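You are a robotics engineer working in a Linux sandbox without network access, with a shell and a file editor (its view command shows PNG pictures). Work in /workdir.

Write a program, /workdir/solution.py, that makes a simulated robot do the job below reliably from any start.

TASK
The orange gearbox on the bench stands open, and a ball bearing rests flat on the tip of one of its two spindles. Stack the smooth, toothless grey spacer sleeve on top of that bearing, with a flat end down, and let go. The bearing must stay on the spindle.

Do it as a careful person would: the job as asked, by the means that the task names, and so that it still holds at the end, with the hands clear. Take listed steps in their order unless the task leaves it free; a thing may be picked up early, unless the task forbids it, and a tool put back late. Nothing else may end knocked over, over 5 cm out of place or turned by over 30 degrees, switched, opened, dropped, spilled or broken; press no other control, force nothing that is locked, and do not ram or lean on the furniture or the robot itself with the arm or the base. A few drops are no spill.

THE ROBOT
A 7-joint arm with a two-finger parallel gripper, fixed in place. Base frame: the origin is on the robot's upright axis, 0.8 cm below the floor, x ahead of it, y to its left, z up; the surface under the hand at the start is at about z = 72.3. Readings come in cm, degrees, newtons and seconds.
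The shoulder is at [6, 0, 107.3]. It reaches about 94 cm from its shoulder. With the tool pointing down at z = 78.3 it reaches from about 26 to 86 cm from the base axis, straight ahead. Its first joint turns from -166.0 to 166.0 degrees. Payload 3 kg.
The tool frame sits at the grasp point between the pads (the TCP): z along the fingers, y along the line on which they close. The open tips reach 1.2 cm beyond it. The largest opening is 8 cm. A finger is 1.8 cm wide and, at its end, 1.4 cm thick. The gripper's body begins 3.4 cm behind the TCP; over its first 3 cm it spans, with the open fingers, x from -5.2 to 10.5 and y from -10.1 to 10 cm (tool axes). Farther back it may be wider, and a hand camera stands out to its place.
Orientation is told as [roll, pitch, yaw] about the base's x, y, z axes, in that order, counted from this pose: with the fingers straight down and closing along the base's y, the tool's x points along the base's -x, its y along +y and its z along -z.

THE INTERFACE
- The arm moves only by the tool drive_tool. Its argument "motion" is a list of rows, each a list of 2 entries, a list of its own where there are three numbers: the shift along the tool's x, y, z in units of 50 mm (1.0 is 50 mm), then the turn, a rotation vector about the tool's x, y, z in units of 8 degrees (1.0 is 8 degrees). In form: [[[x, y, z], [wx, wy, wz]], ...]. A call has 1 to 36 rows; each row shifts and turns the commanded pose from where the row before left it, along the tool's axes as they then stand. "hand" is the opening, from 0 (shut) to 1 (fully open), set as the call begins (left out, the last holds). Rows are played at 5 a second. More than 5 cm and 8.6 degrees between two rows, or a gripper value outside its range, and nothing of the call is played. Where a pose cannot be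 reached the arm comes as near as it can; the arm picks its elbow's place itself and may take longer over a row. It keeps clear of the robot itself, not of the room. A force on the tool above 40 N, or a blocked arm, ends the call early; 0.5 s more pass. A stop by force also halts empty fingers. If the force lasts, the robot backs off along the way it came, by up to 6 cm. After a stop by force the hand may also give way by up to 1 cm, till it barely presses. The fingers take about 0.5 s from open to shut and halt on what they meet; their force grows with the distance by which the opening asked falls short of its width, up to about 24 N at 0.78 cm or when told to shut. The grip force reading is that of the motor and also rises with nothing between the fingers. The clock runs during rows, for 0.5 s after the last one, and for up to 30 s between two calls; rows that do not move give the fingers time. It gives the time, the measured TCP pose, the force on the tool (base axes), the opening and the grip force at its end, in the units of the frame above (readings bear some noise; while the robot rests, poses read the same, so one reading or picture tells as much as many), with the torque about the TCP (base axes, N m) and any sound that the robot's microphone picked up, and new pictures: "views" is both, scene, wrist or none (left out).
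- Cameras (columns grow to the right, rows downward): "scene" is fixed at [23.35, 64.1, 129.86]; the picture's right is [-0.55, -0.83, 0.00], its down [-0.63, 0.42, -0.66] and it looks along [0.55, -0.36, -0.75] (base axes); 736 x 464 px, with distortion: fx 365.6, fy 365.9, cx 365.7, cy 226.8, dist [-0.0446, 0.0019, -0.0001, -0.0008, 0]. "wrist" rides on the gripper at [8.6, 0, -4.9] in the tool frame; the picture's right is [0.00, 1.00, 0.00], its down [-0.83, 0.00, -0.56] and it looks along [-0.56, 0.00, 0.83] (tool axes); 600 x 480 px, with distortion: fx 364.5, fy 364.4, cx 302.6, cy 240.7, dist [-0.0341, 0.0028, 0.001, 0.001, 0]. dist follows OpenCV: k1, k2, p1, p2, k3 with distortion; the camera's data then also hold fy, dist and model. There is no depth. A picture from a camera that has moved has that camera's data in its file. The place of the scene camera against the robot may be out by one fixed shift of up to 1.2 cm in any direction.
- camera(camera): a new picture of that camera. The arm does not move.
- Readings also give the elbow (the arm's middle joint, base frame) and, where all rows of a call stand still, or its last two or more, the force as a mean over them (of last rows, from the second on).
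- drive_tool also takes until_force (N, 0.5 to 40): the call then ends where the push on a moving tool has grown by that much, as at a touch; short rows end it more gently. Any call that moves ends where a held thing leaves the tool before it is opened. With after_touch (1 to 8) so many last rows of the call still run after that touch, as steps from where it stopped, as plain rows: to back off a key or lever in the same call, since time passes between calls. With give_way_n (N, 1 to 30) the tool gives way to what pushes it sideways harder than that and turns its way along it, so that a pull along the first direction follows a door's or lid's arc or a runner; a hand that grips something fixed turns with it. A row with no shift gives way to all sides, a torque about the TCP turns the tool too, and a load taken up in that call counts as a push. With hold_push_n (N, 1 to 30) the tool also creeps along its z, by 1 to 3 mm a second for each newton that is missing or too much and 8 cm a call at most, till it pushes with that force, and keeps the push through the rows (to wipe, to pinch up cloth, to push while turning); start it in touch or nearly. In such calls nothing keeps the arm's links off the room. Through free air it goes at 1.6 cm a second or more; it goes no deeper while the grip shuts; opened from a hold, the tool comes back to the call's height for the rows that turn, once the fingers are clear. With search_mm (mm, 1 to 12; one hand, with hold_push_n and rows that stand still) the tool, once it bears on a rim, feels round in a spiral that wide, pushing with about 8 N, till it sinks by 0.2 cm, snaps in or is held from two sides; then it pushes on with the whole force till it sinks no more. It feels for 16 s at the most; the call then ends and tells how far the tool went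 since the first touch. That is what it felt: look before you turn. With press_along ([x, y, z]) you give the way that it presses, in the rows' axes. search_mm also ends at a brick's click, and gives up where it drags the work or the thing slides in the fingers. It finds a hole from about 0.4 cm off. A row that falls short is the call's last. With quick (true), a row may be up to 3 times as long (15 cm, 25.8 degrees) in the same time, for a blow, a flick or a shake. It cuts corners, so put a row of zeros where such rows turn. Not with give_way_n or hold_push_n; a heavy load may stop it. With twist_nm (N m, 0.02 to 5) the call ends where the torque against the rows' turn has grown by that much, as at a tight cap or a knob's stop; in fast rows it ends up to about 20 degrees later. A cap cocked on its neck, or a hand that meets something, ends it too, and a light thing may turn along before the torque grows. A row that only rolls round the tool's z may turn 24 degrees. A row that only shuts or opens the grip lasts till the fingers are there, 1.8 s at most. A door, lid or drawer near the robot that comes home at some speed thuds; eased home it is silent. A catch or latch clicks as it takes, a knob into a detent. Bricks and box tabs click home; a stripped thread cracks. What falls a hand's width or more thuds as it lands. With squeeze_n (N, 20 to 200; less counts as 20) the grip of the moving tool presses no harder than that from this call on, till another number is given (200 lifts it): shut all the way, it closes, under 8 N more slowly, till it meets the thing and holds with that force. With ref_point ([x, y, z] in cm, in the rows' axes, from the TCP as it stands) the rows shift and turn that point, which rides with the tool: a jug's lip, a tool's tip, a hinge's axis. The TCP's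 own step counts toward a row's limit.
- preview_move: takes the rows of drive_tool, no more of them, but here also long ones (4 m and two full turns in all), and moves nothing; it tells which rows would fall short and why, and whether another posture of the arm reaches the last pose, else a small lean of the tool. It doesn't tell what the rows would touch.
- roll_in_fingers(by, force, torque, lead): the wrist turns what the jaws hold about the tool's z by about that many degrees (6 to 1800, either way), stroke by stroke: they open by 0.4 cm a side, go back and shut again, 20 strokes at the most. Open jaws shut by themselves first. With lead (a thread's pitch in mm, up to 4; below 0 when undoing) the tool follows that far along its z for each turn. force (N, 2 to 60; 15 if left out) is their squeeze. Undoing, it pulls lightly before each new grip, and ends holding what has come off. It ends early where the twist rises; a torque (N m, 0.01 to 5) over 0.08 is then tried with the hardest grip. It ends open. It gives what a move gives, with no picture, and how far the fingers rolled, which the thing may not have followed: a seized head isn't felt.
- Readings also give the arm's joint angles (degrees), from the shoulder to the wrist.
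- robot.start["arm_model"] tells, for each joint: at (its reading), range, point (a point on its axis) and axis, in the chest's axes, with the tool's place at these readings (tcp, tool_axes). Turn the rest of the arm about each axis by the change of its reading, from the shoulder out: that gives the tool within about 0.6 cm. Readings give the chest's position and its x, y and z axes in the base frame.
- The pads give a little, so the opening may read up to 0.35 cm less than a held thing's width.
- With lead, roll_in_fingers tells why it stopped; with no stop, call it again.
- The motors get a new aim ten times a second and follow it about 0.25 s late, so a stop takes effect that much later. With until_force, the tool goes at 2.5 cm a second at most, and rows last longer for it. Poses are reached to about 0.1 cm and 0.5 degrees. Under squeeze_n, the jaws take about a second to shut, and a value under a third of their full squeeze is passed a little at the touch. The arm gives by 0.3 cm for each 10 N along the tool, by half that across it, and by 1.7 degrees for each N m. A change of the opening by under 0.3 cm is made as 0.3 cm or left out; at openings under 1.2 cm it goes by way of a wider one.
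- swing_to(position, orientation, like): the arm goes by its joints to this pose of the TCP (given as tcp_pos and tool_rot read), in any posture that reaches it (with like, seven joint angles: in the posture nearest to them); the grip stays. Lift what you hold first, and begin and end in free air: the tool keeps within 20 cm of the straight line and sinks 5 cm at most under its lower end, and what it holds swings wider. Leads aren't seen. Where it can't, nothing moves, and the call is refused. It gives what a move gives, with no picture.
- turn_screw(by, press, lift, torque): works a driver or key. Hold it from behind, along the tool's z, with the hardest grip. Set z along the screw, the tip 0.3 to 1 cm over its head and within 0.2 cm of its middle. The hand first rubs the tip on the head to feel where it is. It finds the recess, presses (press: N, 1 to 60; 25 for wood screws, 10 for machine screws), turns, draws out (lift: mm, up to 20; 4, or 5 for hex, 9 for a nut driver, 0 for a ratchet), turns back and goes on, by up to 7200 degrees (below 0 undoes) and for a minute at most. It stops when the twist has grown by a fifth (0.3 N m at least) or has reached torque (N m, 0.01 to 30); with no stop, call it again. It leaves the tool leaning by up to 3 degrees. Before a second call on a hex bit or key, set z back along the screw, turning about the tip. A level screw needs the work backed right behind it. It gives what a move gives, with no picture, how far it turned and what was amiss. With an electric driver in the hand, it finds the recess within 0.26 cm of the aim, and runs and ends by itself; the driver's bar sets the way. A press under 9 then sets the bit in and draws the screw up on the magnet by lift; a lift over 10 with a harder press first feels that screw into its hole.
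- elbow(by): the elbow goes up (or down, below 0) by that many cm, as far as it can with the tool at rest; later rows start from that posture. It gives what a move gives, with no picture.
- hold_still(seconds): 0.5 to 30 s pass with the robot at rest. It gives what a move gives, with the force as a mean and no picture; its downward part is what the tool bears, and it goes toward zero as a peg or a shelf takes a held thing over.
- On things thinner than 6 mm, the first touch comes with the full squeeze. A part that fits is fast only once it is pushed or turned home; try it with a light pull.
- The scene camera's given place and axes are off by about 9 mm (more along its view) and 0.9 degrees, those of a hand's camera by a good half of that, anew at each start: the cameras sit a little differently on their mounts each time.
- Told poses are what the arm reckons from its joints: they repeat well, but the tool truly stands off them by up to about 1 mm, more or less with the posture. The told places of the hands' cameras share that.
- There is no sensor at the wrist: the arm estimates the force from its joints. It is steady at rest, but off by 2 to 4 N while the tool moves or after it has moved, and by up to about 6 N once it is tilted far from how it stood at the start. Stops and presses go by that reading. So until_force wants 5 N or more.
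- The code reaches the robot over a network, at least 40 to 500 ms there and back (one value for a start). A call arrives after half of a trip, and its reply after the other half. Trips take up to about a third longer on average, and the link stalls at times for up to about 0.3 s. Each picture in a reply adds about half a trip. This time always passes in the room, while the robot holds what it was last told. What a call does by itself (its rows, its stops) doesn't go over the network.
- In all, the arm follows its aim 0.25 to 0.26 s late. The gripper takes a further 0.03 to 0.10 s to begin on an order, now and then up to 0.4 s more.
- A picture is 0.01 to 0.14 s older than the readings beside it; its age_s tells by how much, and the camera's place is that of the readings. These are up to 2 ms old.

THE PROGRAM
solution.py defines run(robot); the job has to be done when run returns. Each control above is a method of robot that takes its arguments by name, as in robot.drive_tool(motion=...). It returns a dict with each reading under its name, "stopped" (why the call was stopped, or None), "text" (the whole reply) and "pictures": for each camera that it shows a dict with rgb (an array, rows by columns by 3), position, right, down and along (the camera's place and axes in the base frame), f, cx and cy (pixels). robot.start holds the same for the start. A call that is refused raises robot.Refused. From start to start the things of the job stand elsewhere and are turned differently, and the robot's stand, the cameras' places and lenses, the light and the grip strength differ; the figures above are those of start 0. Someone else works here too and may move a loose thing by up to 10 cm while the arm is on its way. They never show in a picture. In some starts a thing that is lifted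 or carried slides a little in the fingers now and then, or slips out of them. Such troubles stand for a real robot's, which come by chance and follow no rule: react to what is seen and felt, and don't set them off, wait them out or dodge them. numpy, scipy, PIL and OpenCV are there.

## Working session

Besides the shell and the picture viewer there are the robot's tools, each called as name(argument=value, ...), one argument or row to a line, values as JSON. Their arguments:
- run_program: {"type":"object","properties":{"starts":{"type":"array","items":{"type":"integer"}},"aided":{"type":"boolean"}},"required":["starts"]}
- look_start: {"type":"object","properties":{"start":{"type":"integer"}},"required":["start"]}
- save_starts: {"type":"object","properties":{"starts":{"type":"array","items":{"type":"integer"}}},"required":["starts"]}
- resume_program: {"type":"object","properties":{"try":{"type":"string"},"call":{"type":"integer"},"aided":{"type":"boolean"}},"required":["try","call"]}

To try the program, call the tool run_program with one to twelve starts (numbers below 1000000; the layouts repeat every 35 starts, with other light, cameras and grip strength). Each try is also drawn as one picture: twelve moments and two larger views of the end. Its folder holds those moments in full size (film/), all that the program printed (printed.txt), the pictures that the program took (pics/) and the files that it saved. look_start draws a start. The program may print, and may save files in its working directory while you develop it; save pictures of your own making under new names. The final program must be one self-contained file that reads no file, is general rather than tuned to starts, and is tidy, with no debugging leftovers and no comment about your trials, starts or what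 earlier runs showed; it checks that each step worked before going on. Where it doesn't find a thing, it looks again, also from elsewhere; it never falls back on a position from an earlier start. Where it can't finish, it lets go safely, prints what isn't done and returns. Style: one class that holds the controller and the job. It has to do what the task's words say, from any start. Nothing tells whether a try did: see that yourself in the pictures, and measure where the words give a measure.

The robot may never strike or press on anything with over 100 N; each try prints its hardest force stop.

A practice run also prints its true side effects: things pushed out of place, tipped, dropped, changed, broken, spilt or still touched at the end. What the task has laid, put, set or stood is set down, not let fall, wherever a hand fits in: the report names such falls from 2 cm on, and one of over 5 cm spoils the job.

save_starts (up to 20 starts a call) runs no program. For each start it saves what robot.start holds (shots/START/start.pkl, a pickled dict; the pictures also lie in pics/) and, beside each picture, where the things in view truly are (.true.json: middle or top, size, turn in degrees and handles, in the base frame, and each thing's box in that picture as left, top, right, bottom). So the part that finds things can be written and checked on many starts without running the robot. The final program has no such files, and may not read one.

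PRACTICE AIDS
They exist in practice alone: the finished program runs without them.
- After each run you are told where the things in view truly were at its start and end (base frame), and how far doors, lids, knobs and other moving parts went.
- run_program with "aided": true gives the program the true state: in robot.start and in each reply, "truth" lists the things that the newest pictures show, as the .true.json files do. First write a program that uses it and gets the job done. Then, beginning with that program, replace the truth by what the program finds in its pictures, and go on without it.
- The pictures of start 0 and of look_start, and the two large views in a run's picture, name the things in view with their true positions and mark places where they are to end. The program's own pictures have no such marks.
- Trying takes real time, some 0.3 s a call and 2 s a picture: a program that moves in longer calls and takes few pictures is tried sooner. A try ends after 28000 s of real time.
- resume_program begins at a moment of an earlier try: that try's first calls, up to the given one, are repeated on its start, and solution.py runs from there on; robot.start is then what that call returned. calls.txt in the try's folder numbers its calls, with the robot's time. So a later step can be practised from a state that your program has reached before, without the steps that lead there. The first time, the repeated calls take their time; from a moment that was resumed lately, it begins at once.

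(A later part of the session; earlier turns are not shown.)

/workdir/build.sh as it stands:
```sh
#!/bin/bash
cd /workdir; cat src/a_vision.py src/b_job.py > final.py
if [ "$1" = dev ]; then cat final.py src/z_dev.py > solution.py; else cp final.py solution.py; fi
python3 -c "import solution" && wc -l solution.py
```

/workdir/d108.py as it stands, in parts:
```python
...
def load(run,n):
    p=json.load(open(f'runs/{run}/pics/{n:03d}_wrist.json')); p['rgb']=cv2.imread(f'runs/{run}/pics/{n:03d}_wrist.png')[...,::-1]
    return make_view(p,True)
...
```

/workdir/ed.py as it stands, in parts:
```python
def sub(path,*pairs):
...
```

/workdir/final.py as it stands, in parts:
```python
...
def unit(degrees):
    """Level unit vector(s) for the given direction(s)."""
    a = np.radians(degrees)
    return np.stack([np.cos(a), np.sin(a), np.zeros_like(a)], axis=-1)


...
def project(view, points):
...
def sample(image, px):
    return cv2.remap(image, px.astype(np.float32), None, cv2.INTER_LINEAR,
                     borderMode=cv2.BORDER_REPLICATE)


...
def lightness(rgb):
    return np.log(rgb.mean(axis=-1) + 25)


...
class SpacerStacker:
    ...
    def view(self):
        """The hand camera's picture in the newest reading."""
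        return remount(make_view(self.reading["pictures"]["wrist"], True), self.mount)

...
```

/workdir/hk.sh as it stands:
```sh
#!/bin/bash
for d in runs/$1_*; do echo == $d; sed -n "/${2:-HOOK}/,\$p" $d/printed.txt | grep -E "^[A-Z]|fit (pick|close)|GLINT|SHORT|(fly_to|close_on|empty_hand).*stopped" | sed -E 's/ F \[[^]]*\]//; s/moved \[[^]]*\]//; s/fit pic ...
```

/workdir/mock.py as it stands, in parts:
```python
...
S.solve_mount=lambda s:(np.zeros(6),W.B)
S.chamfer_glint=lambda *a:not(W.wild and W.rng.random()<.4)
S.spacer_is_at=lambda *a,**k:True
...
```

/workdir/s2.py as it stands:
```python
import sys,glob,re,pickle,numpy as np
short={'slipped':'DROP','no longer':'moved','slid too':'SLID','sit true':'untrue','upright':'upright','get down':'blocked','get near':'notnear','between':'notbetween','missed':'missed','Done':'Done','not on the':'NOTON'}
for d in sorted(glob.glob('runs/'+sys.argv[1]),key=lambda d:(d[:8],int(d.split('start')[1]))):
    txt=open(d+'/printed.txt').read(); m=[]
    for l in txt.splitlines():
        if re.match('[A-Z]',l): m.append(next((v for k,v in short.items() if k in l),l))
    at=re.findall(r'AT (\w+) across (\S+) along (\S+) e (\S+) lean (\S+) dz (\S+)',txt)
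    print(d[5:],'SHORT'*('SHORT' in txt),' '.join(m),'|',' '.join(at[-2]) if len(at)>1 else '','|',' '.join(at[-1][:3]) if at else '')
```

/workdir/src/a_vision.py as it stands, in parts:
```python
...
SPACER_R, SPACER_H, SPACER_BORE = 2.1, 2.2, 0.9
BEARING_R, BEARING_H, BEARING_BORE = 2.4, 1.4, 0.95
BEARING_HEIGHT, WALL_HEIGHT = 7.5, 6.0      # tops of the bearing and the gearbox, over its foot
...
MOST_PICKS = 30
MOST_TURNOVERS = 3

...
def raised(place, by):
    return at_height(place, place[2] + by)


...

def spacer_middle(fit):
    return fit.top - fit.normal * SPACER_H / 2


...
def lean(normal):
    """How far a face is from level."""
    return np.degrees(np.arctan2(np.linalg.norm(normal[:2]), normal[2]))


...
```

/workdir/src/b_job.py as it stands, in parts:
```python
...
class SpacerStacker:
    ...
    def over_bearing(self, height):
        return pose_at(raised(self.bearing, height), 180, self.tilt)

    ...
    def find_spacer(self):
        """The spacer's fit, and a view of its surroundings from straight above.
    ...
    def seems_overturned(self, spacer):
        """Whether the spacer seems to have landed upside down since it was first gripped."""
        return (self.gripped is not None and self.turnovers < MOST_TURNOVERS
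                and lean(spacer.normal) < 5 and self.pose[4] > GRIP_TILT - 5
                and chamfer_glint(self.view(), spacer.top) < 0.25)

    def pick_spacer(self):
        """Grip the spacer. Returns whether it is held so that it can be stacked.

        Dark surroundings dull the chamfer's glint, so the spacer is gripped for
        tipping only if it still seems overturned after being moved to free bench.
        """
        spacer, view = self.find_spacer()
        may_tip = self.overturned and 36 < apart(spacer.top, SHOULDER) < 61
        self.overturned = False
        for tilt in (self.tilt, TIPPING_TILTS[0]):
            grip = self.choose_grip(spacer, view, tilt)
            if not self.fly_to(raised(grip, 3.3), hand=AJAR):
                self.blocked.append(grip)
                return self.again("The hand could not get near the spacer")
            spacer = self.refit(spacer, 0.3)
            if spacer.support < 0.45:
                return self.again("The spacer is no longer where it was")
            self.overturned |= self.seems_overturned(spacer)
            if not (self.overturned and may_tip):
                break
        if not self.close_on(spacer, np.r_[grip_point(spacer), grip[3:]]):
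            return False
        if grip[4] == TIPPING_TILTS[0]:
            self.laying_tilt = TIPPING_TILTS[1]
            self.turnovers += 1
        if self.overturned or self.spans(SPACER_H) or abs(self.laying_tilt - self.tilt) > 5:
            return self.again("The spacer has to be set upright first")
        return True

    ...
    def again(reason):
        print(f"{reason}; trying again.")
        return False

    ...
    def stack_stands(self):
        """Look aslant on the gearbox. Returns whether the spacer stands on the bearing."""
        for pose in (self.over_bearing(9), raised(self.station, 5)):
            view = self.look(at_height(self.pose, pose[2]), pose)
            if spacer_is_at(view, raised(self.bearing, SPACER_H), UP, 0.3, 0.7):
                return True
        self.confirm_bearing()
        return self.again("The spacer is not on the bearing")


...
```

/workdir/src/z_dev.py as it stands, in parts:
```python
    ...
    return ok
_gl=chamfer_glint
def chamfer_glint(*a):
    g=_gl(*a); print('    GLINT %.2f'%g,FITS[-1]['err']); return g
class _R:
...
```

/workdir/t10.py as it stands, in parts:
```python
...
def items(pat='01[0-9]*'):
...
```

View /tmp/a.png

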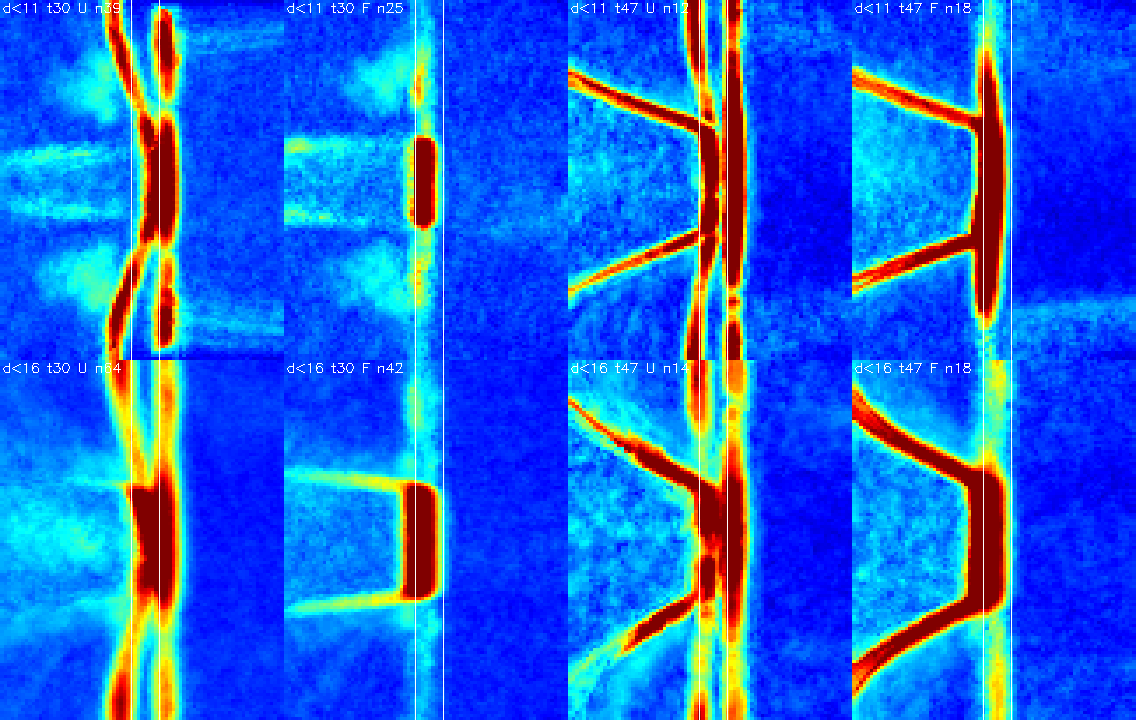

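```bash
cd /workdir && cat > g5.py <<'E'
import pickle
from final import *
D=pickle.load(open('/tmp/gl3.pkl','rb')); R=np.arange(.5,1.301,.01)
def G(x,n=5): return abs(ndimage.gaussian_filter(x['pol'],(n/2.5,1),order=(0,1),mode=('wrap','nearest')))[x['in']]
def ratio(x,a,b,n=5):
    g=G(x,n); A,B=g[:,round((a-.5)*100)],g[:,round((b-.5)*100)]; return np.mean((A-B)/(A+B+.003))
def crest(x,c=.005):
    g=G(x)[:,32:58]; return R[32+np.argmax((g/(g+c)).mean(0))]
def half(x,c=.01):
    g=G(x); e=(g/(g+c)).mean(0); lo=e[65:].mean(); hi=e[32:58].max(); return R[np.nonzero(e[:65]>(lo+hi)/2)[0][-1]]
S={'r97/89':lambda x:ratio(x,.97,.89),'r98/90':lambda x:ratio(x,.98,.90),'r97/91':lambda x:ratio(x,.97,.91),'r98/92':lambda x:ratio(x,.98,.92),'crest':crest,'crest.02':lambda x:crest(x,.02),'half':half}
for n,f in S.items():
  print(n)
  for lo,hi in((0,11),(11,16)):
    for t in (30,47):
        U,F=(np.sort([f(x) for x in D if lo<x['d']<hi and abs(x['tilt']-t)<8 and x['flip']==fl]).round(2) for fl in (0,1))
        print('  ',hi,t,'up',U[:6],np.median(U).round(2),'| flip',np.median(F).round(2),F[-5:])
E
python3 g5.py
```

```text
r97/89
   11 30 up [0.05 0.06 0.14 0.14 0.15 0.15] 0.54 | flip -0.64 [-0.53 -0.46 -0.45 -0.44 -0.3 ]
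   11 47 up [0.01 0.03 0.18 0.19 0.28 0.29] 0.44 | flip -0.76 [-0.73 -0.72 -0.71 -0.47 -0.34]
   16 30 up [-0.19 -0.18 -0.11 -0.1  -0.1  -0.08] 0.16 | flip -0.55 [-0.41 -0.38 -0.35 -0.3  -0.27]
   16 47 up [-0.22 -0.05  0.02  0.04  0.05  0.06] 0.13 | flip -0.68 [-0.53 -0.53 -0.53 -0.49 -0.35]
r98/90
   11 30 up [-0.15 -0.09 -0.09 -0.07 -0.07  0.05] 0.52 | flip -0.61 [-0.5  -0.46 -0.36 -0.35 -0.35]
   11 47 up [0.04 0.16 0.26 0.27 0.3  0.3 ] 0.42 | flip -0.76 [-0.7  -0.69 -0.66 -0.55 -0.46]
   16 30 up [-0.2  -0.15 -0.07 -0.06 -0.04 -0.03] 0.21 | flip -0.56 [-0.43 -0.43 -0.42 -0.41 -0.37]
   16 47 up [-0.18 -0.02 -0.01  0.02  0.06  0.1 ] 0.22 | flip -0.74 [-0.66 -0.66 -0.65 -0.61 -0.51]
r97/91
   11 30 up [-0.11 -0.06 -0.04 -0.01  0.07  0.13] 0.54 | flip -0.56 [-0.4  -0.36 -0.36 -0.27 -0.27]
   11 47 up [0.23 0.35 0.46 0.46 0.49 0.5 ] 0.6 | flip -0.66 [-0.62 -0.59 -0.58 -0.47 -0.36]
   16 30 up [-0.18 -0.05  0.02  0.08  0.09  0.1 ] 0.31 | flip -0.55 [-0.38 -0.38 -0.35 -0.35 -0.32]
   16 47 up [-0.11  0.02  0.05  0.1   0.18  0.25] 0.4 | flip -0.71 [-0.6  -0.54 -0.54 -0.52 -0.47]
r98/92
   11 30 up [-0.16 -0.14 -0.11 -0.11  0.11  0.12] 0.48 | flip -0.45 [-0.36 -0.32 -0.3  -0.27 -0.21]
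   11 47 up [0.24 0.28 0.31 0.33 0.48 0.49] 0.58 | flip -0.58 [-0.52 -0.47 -0.47 -0.42 -0.37]
   16 30 up [-0.18 -0.06  0.02  0.03  0.05  0.08] 0.32 | flip -0.53 [-0.39 -0.38 -0.37 -0.36 -0.26]
   16 47 up [-0.04 -0.03  0.04  0.08  0.29  0.3 ] 0.43 | flip -0.72 [-0.66 -0.62 -0.6  -0.58 -0.49]
crest
   11 30 up [0.9  0.91 0.91 0.92 0.95 0.96] 0.97 | flip 0.89 [0.9  0.9  0.9  0.91 0.91]
   11 47 up [0.88 0.88 0.96 0.96 0.96 0.96] 0.96 | flip 0.88 [0.89 0.89 0.9  0.9  0.9 ]
   16 30 up [0.86 0.86 0.86 0.86 0.86 0.86] 0.97 | flip 0.88 [0.91 0.91 0.91 0.92 0.92]
   16 47 up [0.83 0.88 0.88 0.89 0.91 0.96] 0.97 | flip 0.9 [0.91 0.91 0.91 0.91 0.92]
crest.02
   11 30 up [0.91 0.92 0.95 0.96 0.96 0.96] 0.97 | flip 0.89 [0.9  0.9  0.9  0.91 0.91]
   11 47 up [0.88 0.88 0.96 0.96 0.96 0.96] 0.96 | flip 0.88 [0.89 0.89 0.89 0.9  0.9 ]
   16 30 up [0.86 0.86 0.86 0.87 0.87 0.87] 0.97 | flip 0.88 [0.9  0.9  0.91 0.91 0.92]
   16 47 up [0.83 0.87 0.87 0.88 0.88 0.96] 0.97 | flip 0.89 [0.9  0.9  0.91 0.91 0.91]
half
   11 30 up [0.99 0.99 0.99 0.99 0.99 0.99] 1.01 | flip 0.93 [0.93 0.93 0.93 0.93 0.94]
   11 47 up [0.99 0.99 0.99 1.   1.   1.  ] 1.0 | flip 0.93 [0.93 0.93 0.93 0.97 0.97]
   16 30 up [1. 1. 1. 1. 1. 1.] 1.02 | flip 0.94 [0.95 0.95 0.96 0.96 0.97]
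   16 47 up [0.99 0.99 1.   1.   1.   1.  ] 1.01 | flip 0.94 [0.95 0.95 0.96 0.96 0.96]
```

```bash
cd /workdir && cat > g6.py <<'E'
import pickle
from final import *
D=[x for x in pickle.load(open('/tmp/gl2.pkl','rb')) if x['d']>11]
def bore_mouth(view, top,c,f):
    radii = np.arange(0.8, 1.3, 0.005)
    px = project(view, top + unit(np.arange(0, 360, 3))[:, None] * radii[:, None])
    slope = abs(ndimage.gaussian_filter(lightness(sample(view.rgb, px)), 2, (0, 1)))
    edges = np.mean(slope / (slope + c), axis=0)
    return radii[edges > edges.min()*(1-f) + edges.max()*f].max()
fl=np.array([x['flip'] for x in D]); P=[(c,f) for c in (.001,.0025,.005) for f in (.5,.6,.7)]
for blur in (0,.8):
    M=[]
    for x in D:
        v=SimpleNamespace(**vars(x['view'])); v.rgb=np.float32(v.rgb)
        if blur: v.rgb=cv2.GaussianBlur(v.rgb,(0,0),blur)+np.float32(np.random.normal(0,2,v.rgb.shape))
        M.append([bore_mouth(v,x['top'],*p) for p in P])
    for p,m in zip(P,np.array(M).T): print(blur,p,'up',np.sort(m[~fl])[:4],np.median(m[~fl]).round(3),m[~fl].std().round(3),'flip',np.median(m[fl]).round(3),m[fl].std().round(3),np.sort(m[fl])[-4:])
print(fl.sum(),(~fl).sum(),sorted({round(x['tilt']) for x in D}))
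E
python3 g6.py
```

```text
0 (0.001, 0.5) up [1.005 1.01  1.01  1.01 ] 1.04 0.034 flip 0.965 0.088 [1.245 1.26  1.275 1.275]
0 (0.001, 0.6) up [1.    1.005 1.005 1.005] 1.03 0.014 flip 0.955 0.027 [0.975 0.98  0.985 1.14 ]
0 (0.001, 0.7) up [0.995 1.    1.    1.   ] 1.025 0.012 flip 0.945 0.013 [0.97 0.97 0.97 0.98]
0 (0.0025, 0.5) up [1.005 1.005 1.005 1.005] 1.025 0.013 flip 0.955 0.013 [0.97  0.975 0.98  0.98 ]
0 (0.0025, 0.6) up [0.995 1.    1.    1.   ] 1.02 0.012 flip 0.945 0.012 [0.965 0.97  0.97  0.975]
0 (0.0025, 0.7) up [0.99  0.995 0.995 1.   ] 1.015 0.01 flip 0.938 0.012 [0.96  0.96  0.965 0.97 ]
0 (0.005, 0.5) up [1.    1.    1.    1.005] 1.025 0.012 flip 0.945 0.012 [0.965 0.97  0.97  0.975]
0 (0.005, 0.6) up [0.995 0.995 0.995 1.   ] 1.02 0.011 flip 0.94 0.011 [0.96  0.965 0.965 0.97 ]
0 (0.005, 0.7) up [0.99  0.99  0.99  0.995] 1.01 0.009 flip 0.93 0.012 [0.955 0.955 0.955 0.965]
0.8 (0.001, 0.5) up [1.025 1.03  1.03  1.03 ] 1.055 0.018 flip 0.99 0.092 [1.23  1.265 1.27  1.285]
0.8 (0.001, 0.6) up [1.02  1.02  1.025 1.025] 1.05 0.013 flip 0.97 0.041 [1.    1.005 1.01  1.275]
0.8 (0.001, 0.7) up [1.01  1.01  1.015 1.015] 1.04 0.011 flip 0.96 0.013 [0.98  0.985 0.99  1.   ]
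0.8 (0.0025, 0.5) up [1.02  1.02  1.025 1.025] 1.045 0.013 flip 0.97 0.013 [0.99  1.    1.    1.005]
0.8 (0.0025, 0.6) up [1.01  1.015 1.015 1.015] 1.04 0.011 flip 0.96 0.012 [0.98  0.98  0.985 1.   ]
0.8 (0.0025, 0.7) up [1.    1.005 1.005 1.01 ] 1.03 0.01 flip 0.95 0.013 [0.97  0.975 0.975 0.99 ]
0.8 (0.005, 0.5) up [1.01  1.015 1.015 1.015] 1.04 0.012 flip 0.96 0.011 [0.98  0.98  0.985 0.995]
0.8 (0.005, 0.6) up [1.005 1.005 1.01  1.01 ] 1.03 0.01 flip 0.953 0.012 [0.975 0.975 0.975 0.99 ]
0.8 (0.005, 0.7) up [0.93 0.99 1.   1.  ] 1.025 0.011 flip 0.945 0.014 [0.965 0.965 0.965 0.98 ]
60 219 [10, 30, 36, 40, 46, 48]
```

```bash
cd /workdir && python3 - <<'E'
from ed import sub
sub('a_vision.py',
("def chamfer_glint","def spacer_middle"),
'''def bore_mouth(view, top):
    """How far from the middle of the spacer's top face the edges of its bore fade out."""
    radii = np.arange(0.8, 1.3, 0.005)
    px = project(view, top + unit(np.arange(0, 360, 3))[:, None] * radii[:, None])
    slope = abs(ndimage.gaussian_filter(lightness(sample(view.rgb, px)), 2, order=(0, 1)))
    edges = np.mean(slope / (slope + 0.005), axis=0)
    return radii[edges >= (edges.min() + edges.max()) / 2].max()


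''',
"MOST_TURNOVERS = 3","MOST_TURNOVERS = 6",
"""BEARING_R, BEARING_H, BEARING_BORE""","""CHAMFERED_MOUTH = 0.985  # the bore looks wider than this only from its chamfered upper end
BEARING_R, BEARING_H, BEARING_BORE""")
sub('b_job.py',
("""        return (self.gripped is not None and self.turnovers""","""        spacer, view = self.find_spacer()"""),
'''        return (self.gripped is not None and self.turnovers < MOST_TURNOVERS
                and lean(spacer.normal) < 5
                and bore_mouth(self.view(), spacer.top) < CHAMFERED_MOUTH)

    def pick_spacer(self):
        """Grip the spacer. Returns whether it is held so that it can be stacked.

        An overturned spacer is first moved to free bench, and there gripped for tipping.
        """
''',
"(self.over_bearing(9), raised(self.station, 5))","(raised(self.station, 5), self.over_bearing(9))")
sub('z_dev.py',"_gl=chamfer_glint\ndef chamfer_glint","_gl=bore_mouth\ndef bore_mouth","GLINT %.2f","MOUTH %.3f")
s=open('src/z_dev.py').read(); open('src/z_dev.py','w').write(s[:s.index('_ss=')])
E
sed -i 's/S.chamfer_glint/S.bore_mouth/' mock.py; grep -n glint src/*.py; ./build.sh; WILD=1 python3 mock.py 30 0.2 0.5 | head -3; cat hook.sh src/y_hook.py
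```

```text
1050 solution.py
done 30 of 30 first short Counter({'swing:untangle': 7}) rows 477.0 carry 60.0
j3 [24. 47. 51. 53.] j5 [65. 81. 85. 98.]
failed [] short [(5, 'untangle'), (6, 'untangle'), (9, 'untangle'), (13, 'untangle'), (18, 'untangle'), (19, 'untangle'), (21, 'untangle')]
#!/bin/bash
cd /workdir; ./build.sh dev; echo "$1" >> solution.py; cat src/y_hook.py >> solution.py

_pick=SpacerStacker.pick_spacer
_nt=SpacerStacker.seems_overturned
def _needs(self,s):
    r=_nt(self,s)
    return r or (MODES==['flip'] and self.turnovers==0)
SpacerStacker.seems_overturned=_needs
def _hooked(self):
    ok=_pick(self)
    if MODES==['flip'] or not self.holding or getattr(self,'_done',False): return ok
    self._done=True
    mode=MODES[int(round(self.robot.start['tcp_pos'][1]*100))%len(MODES)]
    print('HOOK',mode)
    if mode=='side':
        self.move(raised(self.pose,4.5)); self.move(pose_at(self.pose[:3],70,15),pose_at(self.pose[:3],TURN,-24)); self.touch_down(at_height(self.pose,self.bench+.7))
    elif mode=='plate':
        self.carry(self.station)
        g=at_height(self.station,self.bench+8); g[:2]=self.bearing[:2]+[-DX,DY]
        self.move(at_height(g,self.pose[2]),g,until_force=8)
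    elif mode=='station':
        self.carry(self.station)
    elif mode=='tray':
        T={t['name']:t for l in LOG for t in l.get('truth',[])}
        c=np.array(T['parts tray']['centre'])
        self.carry(pose_at(at_height(c+[DX,DY,0],self.bench+6),150))
    self.play([],rest=4,hand=1.0)
    return False
SpacerStacker.pick_spacer=_hooked
```

```bash
cd /workdir && ./hook.sh "MODES=['flip']"
```

```text
1088 solution.py
```

run_program(
  starts=[7375,7065,7796,40,45,50],
  aided=true,
)

```text
start 7375: the program ran to its end; ended at 623 s after 193 calls; force stops 0; side effects: none; picture: runs/037_start7375/film.png
truly, at the start (base frame, cm): twenty-two millimetre bearing spacer middle [46.8, 35.0, 72.7], turned -106.0 degrees; ball bearing middle [17.9, 81.1, 78.4], turned -84.0 degrees
truly, at the end (base frame, cm): twenty-two millimetre bearing spacer middle [18.0, 81.1, 80.2], turned -26.0 degrees; ball bearing middle [17.9, 81.1, 78.4], turned -84.0 degrees; reducer pinion middle [26.1, 62.9, 72.9], turned -84.0 degrees; parts tray middle [26.1, 62.9, 72.8], turned 6.0 degrees; new spur gear middle [44.2, 62.9, 72.6], turned -84.0 degrees; reducer cover middle [14.0, 99.7, 73.3], turned 6.0 degrees; wiping cloth middle [37.3, 101.5, 71.7], its own corners [[29.6, 94.3, 71.7], [43.7, 93.8, 71.6], [45.0, 108.3, 71.7], [30.3, 108.9, 71.8]], 100% lying open; twenty-four-tooth timing pulley middle [54.1, 65.0, 72.6], turned -84.0 degrees
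truly, parts that move: sockets drawer slides from 0 (shut) to 336 (open) mm: 0 at the start, 0 to 0 on the way, 0 at the end; click wrench turns from 0 (shut) to 32 (open) degrees: -0 at the start, -0 to -0 on the way, -0 at the end; belt pluck button slides from 0 (shut) to 4 (open) mm: -0 at the start, -0 to -0 on the way, -0 at the end; fingers drawer slides from 0 (shut) to 336 (open) mm: 0 at the start, 0 to 0 on the way, 0 at the end; screws drawer slides from 0 (shut) to 336 (open) mm: 0 at the start, 0 to 0 on the way, 0 at the end; flanges drawer slides from 0 (shut) to 336 (open) mm: 0 at the start, 0 to 0 on the way, 0 at the end

start 7065: the program ran to its end; ended at 456 s after 137 calls; force stops 0; side effects: none; picture: runs/037_start7065/film.png
truly, at the start (base frame, cm): twenty-two millimetre bearing spacer middle [35.2, 47.7, 73.1], turned 71.0 degrees; ball bearing middle [81.8, 45.8, 78.8], turned -180.0 degrees; new spur gear middle [57.7, 25.4, 73.0], turned -180.0 degrees; twenty-four-tooth timing pulley middle [58.7, 15.4, 73.0], turned -180.0 degrees; shaft coupling middle [58.8, 6.4, 74.0], turned -180.0 degrees; reducer pinion middle [59.5, 43.4, 73.3], turned -180.0 degrees; parts tray middle [59.5, 43.4, 73.2], turned -90.0 degrees
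truly, at the end (base frame, cm): twenty-two millimetre bearing spacer middle [81.9, 45.8, 80.6], turned -60.0 degrees; ball bearing middle [81.8, 45.8, 78.8], turned -180.0 degrees; reducer pinion middle [59.5, 43.4, 73.3], turned -180.0 degrees; click wrench setting dial middle [88.2, 64.4, 93.6], turned to 0.0 degrees (shut 0.0, open 120.0); parts tray middle [59.5, 43.4, 73.2], turned -90.0 degrees; click wrench middle [87.1, 66.2, 95.4], turned to -0.0 degrees (shut 0.0, open 32.0); new spur gear middle [57.7, 25.4, 73.0], turned -180.0 degrees; reducer cover middle [100.8, 47.7, 73.7], turned -90.0 degrees; twenty-four-tooth timing pulley middle [58.7, 15.4, 73.0], turned -180.0 degrees; thumb screw middle [102.7, 63.4, 73.2], turned 177.0 degrees; sockets drawer middle [46.5, 43.9, 60.4], slid to 0.0 (shut 0.0, open 33.6); wiping cloth middle [100.1, 24.4, 72.1], its own corners [[93.8, 32.8, 72.1], [91.8, 18.9, 72.0], [106.0, 16.1, 72.1], [108.2, 30.6, 72.3]], 100% lying open
truly, parts that move: click wrench setting dial turns from 0 (shut) to 120 (open) degrees: 0 at the start, 0 to 0 on the way, 0 at the end; click wrench turns from 0 (shut) to 32 (open) degrees: -0 at the start, -0 to -0 on the way, -0 at the end; belt pluck button slides from 0 (shut) to 4 (open) mm: -0 at the start, -0 to -0 on the way, -0 at the end; sockets drawer slides from 0 (shut) to 336 (open) mm: 0 at the start, 0 to 0 on the way, 0 at the end; tension carriage slides from -4 (shut) to 4 (open) mm: 0 at the start, 0 to 0 on the way, 0 at the end; fingers drawer slides from 0 (shut) to 336 (open) mm: 0 at the start, 0 to 0 on the way, 0 at the end

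start 7796: the program ran to its end; ended at 848 s after 280 calls; force stops 0; side effects: spacer tipped; picture: runs/037_start7796/film.png
truly, at the start (base frame, cm): twenty-two millimetre bearing spacer middle [44.9, 31.6, 71.7], turned -178.0 degrees; ball bearing middle [88.1, 37.9, 77.4], turned 174.0 degrees; shaft coupling middle [65.0, 8.6, 72.6], turned 174.0 degrees; twenty-four-tooth timing pulley middle [65.9, 17.5, 71.6], turned 174.0 degrees; new spur gear middle [65.9, 27.6, 71.6], turned 174.0 degrees; gripper finger middle [61.3, -11.9, 72.4], turned -94.0 degrees; gripper finger middle [66.5, -12.4, 72.4], turned -96.0 degrees; belt pluck button middle [82.5, -2.0, 72.9], slid to -0.0 (shut 0.0, open 0.4); encoder battery middle [61.3, -25.5, 73.1], turned -89.0 degrees
truly, at the end (base frame, cm): twenty-two millimetre bearing spacer middle [88.2, 37.9, 79.2], turned -170.0 degrees; ball bearing middle [88.1, 37.9, 77.4], turned 174.0 degrees; reducer pinion middle [69.7, 45.3, 71.9], turned 174.0 degrees; parts tray middle [69.7, 45.3, 71.9], turned -96.0 degrees; new spur gear middle [65.8, 27.3, 71.6], turned 175.0 degrees; twenty-four-tooth timing pulley middle [65.9, 17.5, 71.6], turned 174.0 degrees; reducer cover middle [107.2, 37.7, 72.4], turned -96.0 degrees; shaft coupling middle [65.0, 8.6, 72.6], turned 174.0 degrees; thumb screw middle [110.8, 53.1, 71.9], turned 170.0 degrees; wiping cloth middle [103.9, 14.6, 70.7], its own corners [[98.6, 23.6, 70.7], [95.1, 10.0, 70.6], [108.9, 5.7, 70.7], [112.7, 19.8, 70.9]], 100% lying open; sockets drawer middle [52.8, 39.9, 59.0], slid to 0.0 (shut 0.0, open 33.6)
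truly, parts that move: belt pluck button slides from 0 (shut) to 4 (open) mm: -0 at the start, -0 to -0 on the way, -0 at the end; sockets drawer slides from 0 (shut) to 336 (open) mm: 0 at the start, 0 to 0 on the way, 0 at the end; click wrench turns from 0 (shut) to 32 (open) degrees: -0 at the start, -0 to -0 on the way, -0 at the end; tension carriage slides from -4 (shut) to 4 (open) mm: 0 at the start, 0 to 0 on the way, 0 at the end; fingers drawer slides from 0 (shut) to 336 (open) mm: 0 at the start, 0 to 0 on the way, 0 at the end

start 40: the program ran to its end; ended at 466 s after 152 calls; force stops 0; side effects: none; picture: runs/037_start40/film.png
truly, at the start (base frame, cm): twenty-two millimetre bearing spacer middle [36.9, 42.3, 73.3], turned 67.0 degrees; ball bearing middle [74.1, 21.4, 79.0], turned 174.0 degrees; new spur gear middle [52.4, 16.1, 73.2], turned 174.0 degrees; twenty-four-tooth timing pulley middle [52.3, 6.0, 73.2], turned 174.0 degrees; reducer pinion middle [56.4, 33.7, 73.5], turned 174.0 degrees; parts tray middle [56.4, 33.7, 73.4], turned -96.0 degrees; shaft coupling middle [51.2, -2.9, 74.2], turned 174.0 degrees; click wrench middle [81.9, 41.1, 95.6], turned to -0.0 degrees (shut 0.0, open 32.0); click wrench setting dial middle [82.7, 39.2, 93.8], turned to 0.0 degrees (shut 0.0, open 120.0)
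truly, at the end (base frame, cm): twenty-two millimetre bearing spacer middle [74.1, 21.5, 80.8], turned 38.0 degrees; ball bearing middle [74.1, 21.4, 79.0], turned 173.0 degrees; click wrench setting dial middle [82.7, 39.2, 93.8], turned to 0.0 degrees (shut 0.0, open 120.0); reducer pinion middle [56.4, 33.7, 73.5], turned 174.0 degrees; click wrench middle [81.9, 41.1, 95.6], turned to -0.0 degrees (shut 0.0, open 32.0); parts tray middle [56.4, 33.7, 73.4], turned -96.0 degrees; new spur gear middle [52.4, 16.1, 73.2], turned 174.0 degrees; twenty-four-tooth timing pulley middle [52.3, 6.0, 73.2], turned 174.0 degrees; shaft coupling middle [51.2, -2.9, 74.2], turned 174.0 degrees; reducer cover middle [93.2, 21.1, 73.9], turned -96.0 degrees; thumb screw middle [97.0, 36.4, 73.4], turned 170.0 degrees; sockets drawer middle [38.9, 23.9, 60.6], slid to 0.0 (shut 0.0, open 33.6); wiping cloth middle [89.7, -2.0, 72.3], its own corners [[84.4, 7.1, 72.3], [80.8, -6.5, 72.2], [94.6, -11.0, 72.3], [98.5, 3.2, 72.5]], 100% lying open
truly, parts that move: click wrench turns from 0 (shut) to 32 (open) degrees: -0 at the start, -0 to -0 on the way, -0 at the end; click wrench setting dial turns from 0 (shut) to 120 (open) degrees: 0 at the start, 0 to 0 on the way, 0 at the end; belt pluck button slides from 0 (shut) to 4 (open) mm: -0 at the start, -0 to -0 on the way, -0 at the end; sockets drawer slides from 0 (shut) to 336 (open) mm: 0 at the start, 0 to 0 on the way, 0 at the end; fingers drawer slides from 0 (shut) to 336 (open) mm: 0 at the start, 0 to 0 on the way, 0 at the end

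start 45: the program ran to its end; ended at 419 s after 123 calls; force stops 0; side effects: none; picture: runs/037_start45/film.png
truly, at the start (base frame, cm): twenty-two millimetre bearing spacer middle [42.7, 56.7, 71.8], turned -86.0 degrees; ball bearing middle [78.1, 44.2, 77.5], turned -176.0 degrees; new spur gear middle [57.3, 40.4, 71.7], turned -176.0 degrees; twenty-four-tooth timing pulley middle [59.0, 30.5, 71.7], turned -176.0 degrees; shaft coupling middle [59.6, 21.5, 72.7], turned -176.0 degrees
truly, at the end (base frame, cm): twenty-two millimetre bearing spacer middle [78.1, 44.2, 79.4], turned 131.0 degrees; ball bearing middle [78.1, 44.2, 77.5], turned -176.0 degrees; click wrench setting dial middle [83.4, 63.2, 92.4], turned to 0.0 degrees (shut 0.0, open 120.0); new spur gear middle [57.3, 40.4, 71.7], turned -176.0 degrees; click wrench middle [82.3, 64.9, 94.1], turned to -0.0 degrees (shut 0.0, open 32.0); reducer pinion middle [58.1, 58.5, 72.0], turned -176.0 degrees; parts tray middle [58.1, 58.5, 72.0], turned -86.0 degrees; twenty-four-tooth timing pulley middle [59.0, 30.5, 71.7], turned -176.0 degrees; shaft coupling middle [59.6, 21.5, 72.7], turned -176.0 degrees; reducer cover middle [97.0, 47.3, 72.5], turned -86.0 degrees; thumb screw middle [98.0, 63.0, 72.0], turned 180.0 degrees; sockets drawer middle [43.0, 40.2, 59.2], slid to 0.0 (shut 0.0, open 33.6); wiping cloth middle [97.7, 23.9, 70.8], its own corners [[90.8, 31.9, 70.8], [89.7, 17.9, 70.7], [104.1, 16.0, 70.8], [105.4, 30.6, 71.0]], 100% lying open
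truly, parts that move: click wrench setting dial turns from 0 (shut) to 120 (open) degrees: 0 at the start, 0 to 0 on the way, 0 at the end; click wrench turns from 0 (shut) to 32 (open) degrees: -0 at the start, -0 to -0 on the way, -0 at the end; belt pluck button slides from 0 (shut) to 4 (open) mm: -0 at the start, -0 to -0 on the way, -0 at the end; sockets drawer slides from 0 (shut) to 336 (open) mm: 0 at the start, 0 to 0 on the way, 0 at the end; fingers drawer slides from 0 (shut) to 336 (open) mm: 0 at the start, 0 to 0 on the way, 0 at the end

start 50: the program ran to its end; ended at 222 s after 74 calls; force stops 0; side effects: none; picture: runs/037_start50/film.png
truly, at the start (base frame, cm): twenty-two millimetre bearing spacer middle [68.7, 14.0, 72.6], turned -48.0 degrees; ball bearing middle [82.2, 25.3, 78.3], turned 176.0 degrees; gripper finger middle [57.1, -25.3, 73.3], turned -92.0 degrees; gripper finger middle [62.4, -25.6, 73.3], turned -94.0 degrees; encoder battery middle [57.7, -39.0, 74.0], turned -87.0 degrees; shaft coupling middle [60.5, 0.4, 73.5], turned 176.0 degrees; encoder battery middle [57.3, -44.3, 74.0], turned -105.0 degrees; encoder battery middle [57.0, -50.0, 74.0], turned -75.0 degrees; screws drawer middle [43.0, -30.4, 59.9], slid to 0.0 (shut 0.0, open 33.6); belt pluck button middle [78.0, -14.7, 73.8], slid to -0.0 (shut 0.0, open 0.4)
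truly, at the end (base frame, cm): twenty-two millimetre bearing spacer middle [82.3, 25.3, 80.1], turned -1.0 degrees; ball bearing middle [82.2, 25.3, 78.3], turned 176.0 degrees; click wrench setting dial middle [90.0, 43.4, 93.2], turned to 0.0 degrees (shut 0.0, open 120.0); click wrench middle [89.1, 45.3, 94.9], turned to -0.0 degrees (shut 0.0, open 32.0); reducer pinion middle [64.0, 37.3, 72.8], turned 176.0 degrees; parts tray middle [64.0, 37.3, 72.8], turned -94.0 degrees; new spur gear middle [60.8, 19.5, 72.5], turned 176.0 degrees; twenty-four-tooth timing pulley middle [61.1, 9.4, 72.5], turned 176.0 degrees; shaft coupling middle [60.5, 0.4, 73.5], turned 176.0 degrees; reducer cover middle [101.3, 25.8, 73.3], turned -94.0 degrees; sockets drawer middle [46.9, 26.1, 59.9], slid to 0.0 (shut 0.0, open 33.6); wiping cloth middle [98.8, 2.6, 71.6], its own corners [[93.2, 11.5, 71.6], [90.2, -2.3, 71.5], [104.2, -6.1, 71.6], [107.4, 8.2, 71.8]], 100% lying open
truly, parts that move: screws drawer slides from 0 (shut) to 336 (open) mm: 0 at the start, 0 to 0 on the way, 0 at the end; belt pluck button slides from 0 (shut) to 4 (open) mm: -0 at the start, -0 to -0 on the way, -0 at the end; click wrench setting dial turns from 0 (shut) to 120 (open) degrees: 0 at the start, 0 to 0 on the way, 0 at the end; click wrench turns from 0 (shut) to 32 (open) degrees: -0 at the start, -0 to -0 on the way, -0 at the end; sockets drawer slides from 0 (shut) to 336 (open) mm: 0 at the start, 0 to 0 on the way, 0 at the end; fingers drawer slides from 0 (shut) to 336 (open) mm: 0 at the start, 0 to 0 on the way, 0 at the end; tension carriage slides from -4 (shut) to 4 (open) mm: 0 at the start, 0 to 0 on the way, 0 at the end
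```

```bash
cd /workdir && python3 s2.py '037*'; for d in runs/037*; do echo $d $(grep MOUTH $d/printed.txt | awk '{print $2"/"$NF}' | tr -d ']'); done; grep -E 'MOUTH|^[A-Z]|pick_spacer/close_on|set_down/move|pick_spacer/refit' runs/037_start7796/printed.txt | sed -e 's/F \[.*gap/gap/' -e 's/moved.*lean/lean/' -e 's/; trying again.//' -e 's/pick_spacer.//'| cut -c1-110
```

```text
037_start40  upright moved upright upright upright upright upright upright Done | True 0.001 -0.00 0.029 0.11 0.16 | True 0.021 -0.13
037_start45  upright upright upright upright upright upright Done | True 0.012 -0.07 0.046 0.06 0.09 | True 0.023 -0.10
037_start50  upright moved upright upright DROP Done | True 0.002 -0.00 0.057 0.19 0.15 | True 0.089 -0.06
037_start7065 SHORT moved upright DROP upright DROP DROP DROP notnear notnear upright DROP DROP Done | True 0.009 -0.04 0.055 0.18 0.08 | True 0.057 -0.03
037_start7375  moved upright DROP upright upright DROP DROP DROP DROP DROP DROP upright DROP DROP upright Done | True 0.002 -0.01 0.023 0.31 0.18 | True 0.040 -0.08
037_start7796  upright DROP upright DROP DROP DROP DROP DROP upright upright upright DROP upright DROP upright DROP upright upright DROP upright upright untrue SLID DROP DROP untrue Done | True 0.007 -0.04 0.030 0.18 0.17 | True 0.071 -0.01
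runs/037_start40 1.010/0 1.025/0 1.010/0 0.940/180 0.940/180 0.940/180 1.020/0
runs/037_start45 1.025/0 1.020/0 0.940/180 0.945/180 0.965/180 1.025/0
runs/037_start50 1.020/0 1.025/0 1.020/0 1.025/0
runs/037_start7065 1.010/0 1.005/0 1.015/0 1.020/0 1.005/0 1.010/0 1.005/0 1.005/0
runs/037_start7375 1.005/0 1.010/0 1.010/0 1.005/0 1.005/0 1.005/0 1.005/0 1.005/0 1.015/0 1.015/0 1.015/0
runs/037_start7796 1.010/0 1.010/0 1.010/0 1.020/0 1.010/0 1.010/0 0.930/180 0.940/180 0.955/180 0.940/180 0.955/180 0.935/180 0.935/180 0.935/180 0.940/180 0.965/180 0.960/180 0.965/180
    fit refit spacer sup 0.75 lean [0. 0.] ERR [-0.01, 0.07, 0.1, 0]
73.9 close_on 4 [44.84, 31.6, 72.66] [-0.1, 45.8, 28.2] gap 4.1  
The spacer has to be set upright first
The spacer has slipped out of the fingers
    fit refit spacer sup 0.70 lean [0. 0.] ERR [-0.08, -0.01, 0.06, 0]
    MOUTH 1.010 [-0.08, -0.01, 0.06, 0]
    fit refit spacer sup 0.75 lean [0. 0.] ERR [-0.08, 0.01, 0.1, 0]
    MOUTH 1.010 [-0.08, 0.01, 0.1, 0]
114.6 close_on 4 [45.06, 31.66, 72.61] [0.0, 48.3, 28.0] gap 4.1  
The spacer has to be set upright first
The spacer has slipped out of the fingers
    fit refit spacer sup 0.75 lean [0. 0.] ERR [-0.01, 0.02, 0.06, 0]
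    MOUTH 1.010 [-0.01, 0.02, 0.06, 0]
146.9 close_on 4 [44.99, 31.59, 72.68] [-0.2, 45.5, 39.8] gap 4.16  
The spacer has slipped out of the fingers
    fit refit spacer sup 0.74 lean [0. 0.] ERR [-0.08, 0.05, -0.09, 0]
    MOUTH 1.020 [-0.08, 0.05, -0.09, 0]
177.1 close_on 4 [44.7, 31.63, 72.44] [0.2, 46.0, 85.6] gap 4.16  
The spacer has slipped out of the fingers
    fit refit spacer sup 0.78 lean [0. 0.] ERR [-0.01, 0.02, 0.11, 0]
    MOUTH 1.010 [-0.01, 0.02, 0.11, 0]
209.8 close_on 4 [53.8, 35.51, 72.64] [-0.5, 45.8, 106.3] gap 4.16  
The spacer has slipped out of the fingers
    fit refit spacer sup 0.72 lean [0. 0.] ERR [-0.08, 0.02, 0.13, 0]
    MOUTH 1.010 [-0.08, 0.02, 0.13, 0]
244.4 close_on 4 [58.79, 34.05, 72.72] [-0.3, 45.9, 144.6] gap 4.16  
The spacer has slipped out of the fingers
    fit refit spacer sup 0.74 lean [ 18.  -54.2] ERR [0.22, -0.0, 0.91, 90]
308.6 close_on 4 [64.82, 32.76, 73.59] [-0.1, 45.5, 105.1] gap 4.16  
The spacer has to be set upright first
315.8 set_down/move 9 [54.46, 32.37, 74.56] [0.1, -14.9, 103.7] gap 4.16  
    fit refit spacer sup 0.64 lean [0. 0.] ERR [-0.06, 0.09, 0.06, 180]
    MOUTH 0.930 [-0.06, 0.09, 0.06, 180]
351.7 close_on 4 [54.48, 33.07, 72.59] [0.1, 45.9, 5.8] gap 4.16  
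The spacer has to be set upright first
359.5 set_down/move 5 [54.34, 33.5, 74.67] [-0.1, 45.8, 104.6] gap 0.0 stopped in row 4: the held thing left t
    fit refit spacer sup 0.60 lean [0. 0.] ERR [-0.06, -0.03, 0.04, 180]
    MOUTH 0.940 [-0.06, -0.03, 0.04, 180]
    fit refit spacer sup 0.65 lean [0. 0.] ERR [-0.08, 0.06, -0.15, 180]
    MOUTH 0.955 [-0.08, 0.06, -0.15, 180]
392.7 close_on 4 [54.55, 33.94, 72.44] [-0.2, 47.9, 116.7] gap 4.16  
The spacer has to be set upright first
The spacer has slipped out of the fingers
    fit refit spacer sup 0.68 lean [0. 0.] ERR [-0.01, -0.03, 0.03, 180]
    MOUTH 0.940 [-0.01, -0.03, 0.03, 180]
    fit refit spacer sup 0.70 lean [0. 0.] ERR [-0.07, 0.05, -0.14, 180]
    MOUTH 0.955 [-0.07, 0.05, -0.14, 180]
428.7 close_on 4 [54.26, 34.57, 72.39] [0.2, 48.3, 117.6] gap 4.16  
The spacer has to be set upright first
The spacer has slipped out of the fingers
    fit refit spacer sup 0.62 lean [0. 0.] ERR [-0.01, 0.05, 0.03, 180]
    MOUTH 0.935 [-0.01, 0.05, 0.03, 180]
    fit refit spacer sup 0.64 lean [0. 0.] ERR [-0.04, 0.08, 0.06, 180]
    MOUTH 0.935 [-0.04, 0.08, 0.06, 180]
464.9 close_on 4 [54.08, 34.81, 72.59] [-0.1, 48.2, 111.8] gap 4.16  
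The spacer has to be set upright first
The spacer has slipped out of the fingers
    fit refit spacer sup 0.66 lean [0. 0.] ERR [-0.03, -0.03, 0.04, 180]
    MOUTH 0.935 [-0.03, -0.03, 0.04, 180]
    fit refit spacer sup 0.64 lean [0. 0.] ERR [-0.04, -0.01, 0.06, 180]
    MOUTH 0.940 [-0.04, -0.01, 0.06, 180]
504.2 close_on 4 [53.7, 37.18, 72.56] [0.2, 48.0, 101.8] gap 4.16  
The spacer has to be set upright first
511.1 set_down/move 11 [52.86, 36.51, 74.55] [-0.3, -24.0, 128.2] gap 4.16  
    fit refit spacer sup 0.69 lean [ 38.6 -42.3] ERR [0.13, -0.95, 0.12, 89]
572.0 close_on 4 [53.62, 35.96, 72.67] [0.3, 45.7, 132.0] gap 4.19  
The spacer has to be set upright first
The spacer has slipped out of the fingers
    fit refit spacer sup 0.65 lean [0. 0.] ERR [-0.05, 0.09, -0.16, 180]
    MOUTH 0.965 [-0.05, 0.09, -0.16, 180]
604.9 close_on 4 [49.54, 39.89, 72.35] [-0.3, 46.1, 106.3] gap 4.16  
The spacer has to be set upright first
610.8 set_down/move 5 [49.82, 39.86, 74.59] [0.3, 45.9, 112.6] gap 0.0 stopped in row 4: the held thing left t
    fit refit spacer sup 0.67 lean [0. 0.] ERR [-0.13, 0.1, -0.17, 180]
    MOUTH 0.960 [-0.13, 0.1, -0.17, 180]
    fit refit spacer sup 0.67 lean [0. 0.] ERR [-0.14, 0.06, -0.17, 180]
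    MOUTH 0.965 [-0.14, 0.06, -0.17, 180]
644.0 close_on 4 [49.16, 41.04, 72.3] [0.6, 48.2, 114.0] gap 4.16  
The spacer has to be set upright first
650.4 set_down/move 11 [48.6, 41.38, 75.27] [-0.1, -5.0, 133.8] gap 0.0 stopped in row 6: the held thing left 
    fit refit spacer sup 0.61 lean [0. 0.] ERR [-0.09, 0.04, 0.04, 180]
682.2 close_on 4 [45.9, 44.55, 72.64] [0.3, 45.8, 43.4] gap 4.19  
The spacer does not sit true on the bearing
The spacer has slid too far in the fingers
713.0 set_down/move 5 [54.8, 33.17, 74.56] [0.3, 46.0, 104.4] gap 4.1  
    fit refit spacer sup 0.66 lean [0. 0.] ERR [-0.06, 0.09, -0.17, 180]
742.6 close_on 4 [54.81, 32.63, 72.39] [-0.2, 45.7, 118.7] gap 4.13  
The spacer has slipped out of the fingers
    fit refit spacer sup 0.62 lean [0. 0.] ERR [-0.1, 0.04, 0.04, 180]
775.1 close_on 4 [54.36, 35.05, 72.56] [-0.1, 45.9, 105.9] gap 4.16  
The spacer has slipped out of the fingers
    fit refit spacer sup 0.67 lean [0. 0.] ERR [-0.08, 0.05, 0.04, 180]
807.4 close_on 4 [54.77, 35.9, 72.63] [0.3, 45.9, 106.5] gap 4.13  
The spacer does not sit true on the bearing
Done: the spacer stands on the bearing, and the hand is clear.
```

```bash
cd /workdir && grep -B14 -A16 'get near' runs/037_start7065/printed.txt | grep -v 'find_spacer spacer sup 0\.[0-6]' | cut -c1-165 | head -60; grep SHORT runs/037_start7065/printed.txt | cut -c1-170
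```

```text
    fit close_on/refit spacer sup 0.85 moved [ 0.01  0.01 -0.01] lean [0. 0.] ERR [0.03, 0.01, 0.04, 0]
244.1 pick_spacer/close_on 4 [49.11, 58.4, 74.0] [0.0, 36.6, -155.5] F [0.32, -0.62, -0.19] gap 4.13  
247.9 look/move 26 [64.64, 55.01, 79.41] [-0.5, 8.0, -146.5] F [-0.1, -1.5, -0.5] gap 0.0 stopped in row 15: the held thing left the tool; the commanded pose is 
The spacer has slipped out of the fingers; trying again.
249.7 empty_hand 4 [64.67, 54.97, 79.37] [-0.4, 7.9, -146.5] F [-0.13, -1.18, -0.1] gap 5.59  
251.9 empty_hand/move 8 [64.65, 54.97, 86.91] [-0.4, 7.9, -146.5] F [1.26, -1.34, -0.72] gap 5.59  
253.3 fly_to/move 3 [64.65, 54.97, 86.91] [-0.4, 7.9, -146.5] F [1.39, -1.3, -0.94] gap 7.98  
256.2 fly_to/move 7 [62.33, 52.71, 89.59] [0.0, 30.1, -136.6] F [1.46, 0.11, -1.31] gap 7.98  
    fit pick_spacer/find_spacer spacer sup 0.96 moved [ 0.03 -0.01  0.12] lean [0. 0.] ERR [0.07, -0.03, 0.02, 0]
257.7 fly_to/move 3 [62.33, 52.71, 89.58] [0.0, 30.1, -136.6] F [1.55, 0.15, -1.54] gap 7.98  
261.1 fly_to/move 7 [57.37, 55.31, 89.46] [0.1, 30.2, -132.9] F [-0.36, -0.5, -0.12] gap 7.98  
    fit pick_spacer/find_spacer spacer sup 0.98 moved [0.01 0.1  0.34] lean [0. 0.] ERR [0.08, -0.05, 0.24, 0]
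267.4 fly_to/move 26 [48.18, 45.52, 86.99] [0.4, 9.8, 102.1] F [0.52, -0.61, 0.5] gap 5.59  
277.7 fly_to/move 21 [59.4, 57.6, 83.5] [-0.3, 10.1, 101.9] F [0.0, -1.6, 0.2] gap 5.59  SHORT
The hand could not get near the spacer; trying again.
279.2 empty_hand 4 [59.4, 57.61, 83.4] [-0.3, 10.1, 101.9] F [-0.37, -1.49, -0.01] gap 5.59  
280.8 empty_hand/move 5 [59.43, 57.59, 86.89] [-0.2, 10.1, 101.9] F [0.47, -0.37, 0.84] gap 5.59  
287.3 fly_to/move 27 [48.27, 45.42, 89.44] [0.0, 8.0, -132.8] F [0.46, -1.76, 0.24] gap 7.98  
293.8 fly_to/move 12 [57.26, 55.16, 89.51] [0.3, 30.1, -132.7] F [0.34, -1.54, -0.28] gap 7.98  
    fit pick_spacer/find_spacer spacer sup 0.95 moved [-0.02  0.06  0.17] lean [0. 0.] ERR [0.07, -0.05, 0.07, 0]
301.2 fly_to/move 32 [48.16, 45.38, 86.85] [0.1, 10.0, 63.5] F [0.13, -1.21, 0.21] gap 5.59  
308.1 fly_to/move 21 [58.47, 56.5, 86.9] [0.2, 10.0, 63.0] F [1.0, -1.1, 0.3] gap 5.59  SHORT
The hand could not get near the spacer; trying again.
309.6 empty_hand 4 [58.46, 56.51, 86.93] [0.2, 10.0, 63.1] F [1.0, -1.06, 0.35] gap 5.59  
310.8 empty_hand/move 3 [58.46, 56.51, 86.93] [0.2, 10.0, 63.1] F [1.01, -1.09, 0.39] gap 5.59  
318.6 fly_to/move 33 [48.25, 45.45, 89.59] [0.2, 8.3, -132.8] F [0.08, -1.63, 0.23] gap 7.98  
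324.5 fly_to/move 11 [56.35, 54.01, 89.48] [-0.2, 29.7, -133.0] F [0.53, -0.38, -0.09] gap 7.98  
    fit pick_spacer/find_spacer spacer sup 0.90 moved [ 0.05  0.1  -0.24] lean [0. 0.] ERR [0.06, -0.04, -0.34, 0]
329.8 fly_to/move 21 [48.19, 45.47, 86.88] [-0.1, 10.0, 129.0] F [0.37, -0.35, -0.27] gap 5.59  
341.4 fly_to/move 21 [59.49, 57.76, 77.21] [-0.1, 10.0, 129.1] F [0.13, -1.26, 0.43] gap 5.59  
    fit pick_spacer/refit spacer sup 0.85 moved [ 0.05 -0.07  0.38] lean [0. 0.] ERR [0.12, -0.1, 0.04, 0]
    MOUTH 1.010 [0.12, -0.1, 0.04, 0]
343.0 close_on/move 4 [59.68, 57.63, 75.97] [0.3, 10.1, 129.1] F [0.69, -1.91, 0.39] gap 5.59  
347.4 close_on/touch_down 19 [59.54, 57.76, 74.05] [-0.1, 10.0, 129.0] F [0.84, -1.13, 0.02] gap 5.59  
348.8 look/move 4 [59.61, 57.7, 73.96] [-0.2, 10.0, 129.5] F [0.87, -0.33, -0.27] gap 5.59  
    fit close_on/refit spacer sup 0.95 moved [ 0.    0.   -0.04] lean [0. 0.] ERR [0.12, -0.1, 0.0, 0]
350.6 pick_spacer/close_on 4 [59.61, 57.71, 73.96] [-0.1, 9.9, 129.5] F [0.81, -0.46, -0.17] gap 4.14  
The spacer has to be set upright first; trying again.
356.8 look/move 36 [51.81, 57.86, 77.96] [-0.1, 8.0, 158.6] F [0.8, -1.5, -1.1] gap 0.0 stopped in row 23: the held thing left the tool; the commanded pose is 
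277.7 fly_to/move 21 [59.4, 57.6, 83.5] [-0.3, 10.1, 101.9] F [0.0, -1.6, 0.2] gap 5.59  SHORT
308.1 fly_to/move 21 [58.47, 56.5, 86.9] [0.2, 10.0, 63.0] F [1.0, -1.1, 0.3] gap 5.59  SHORT
```

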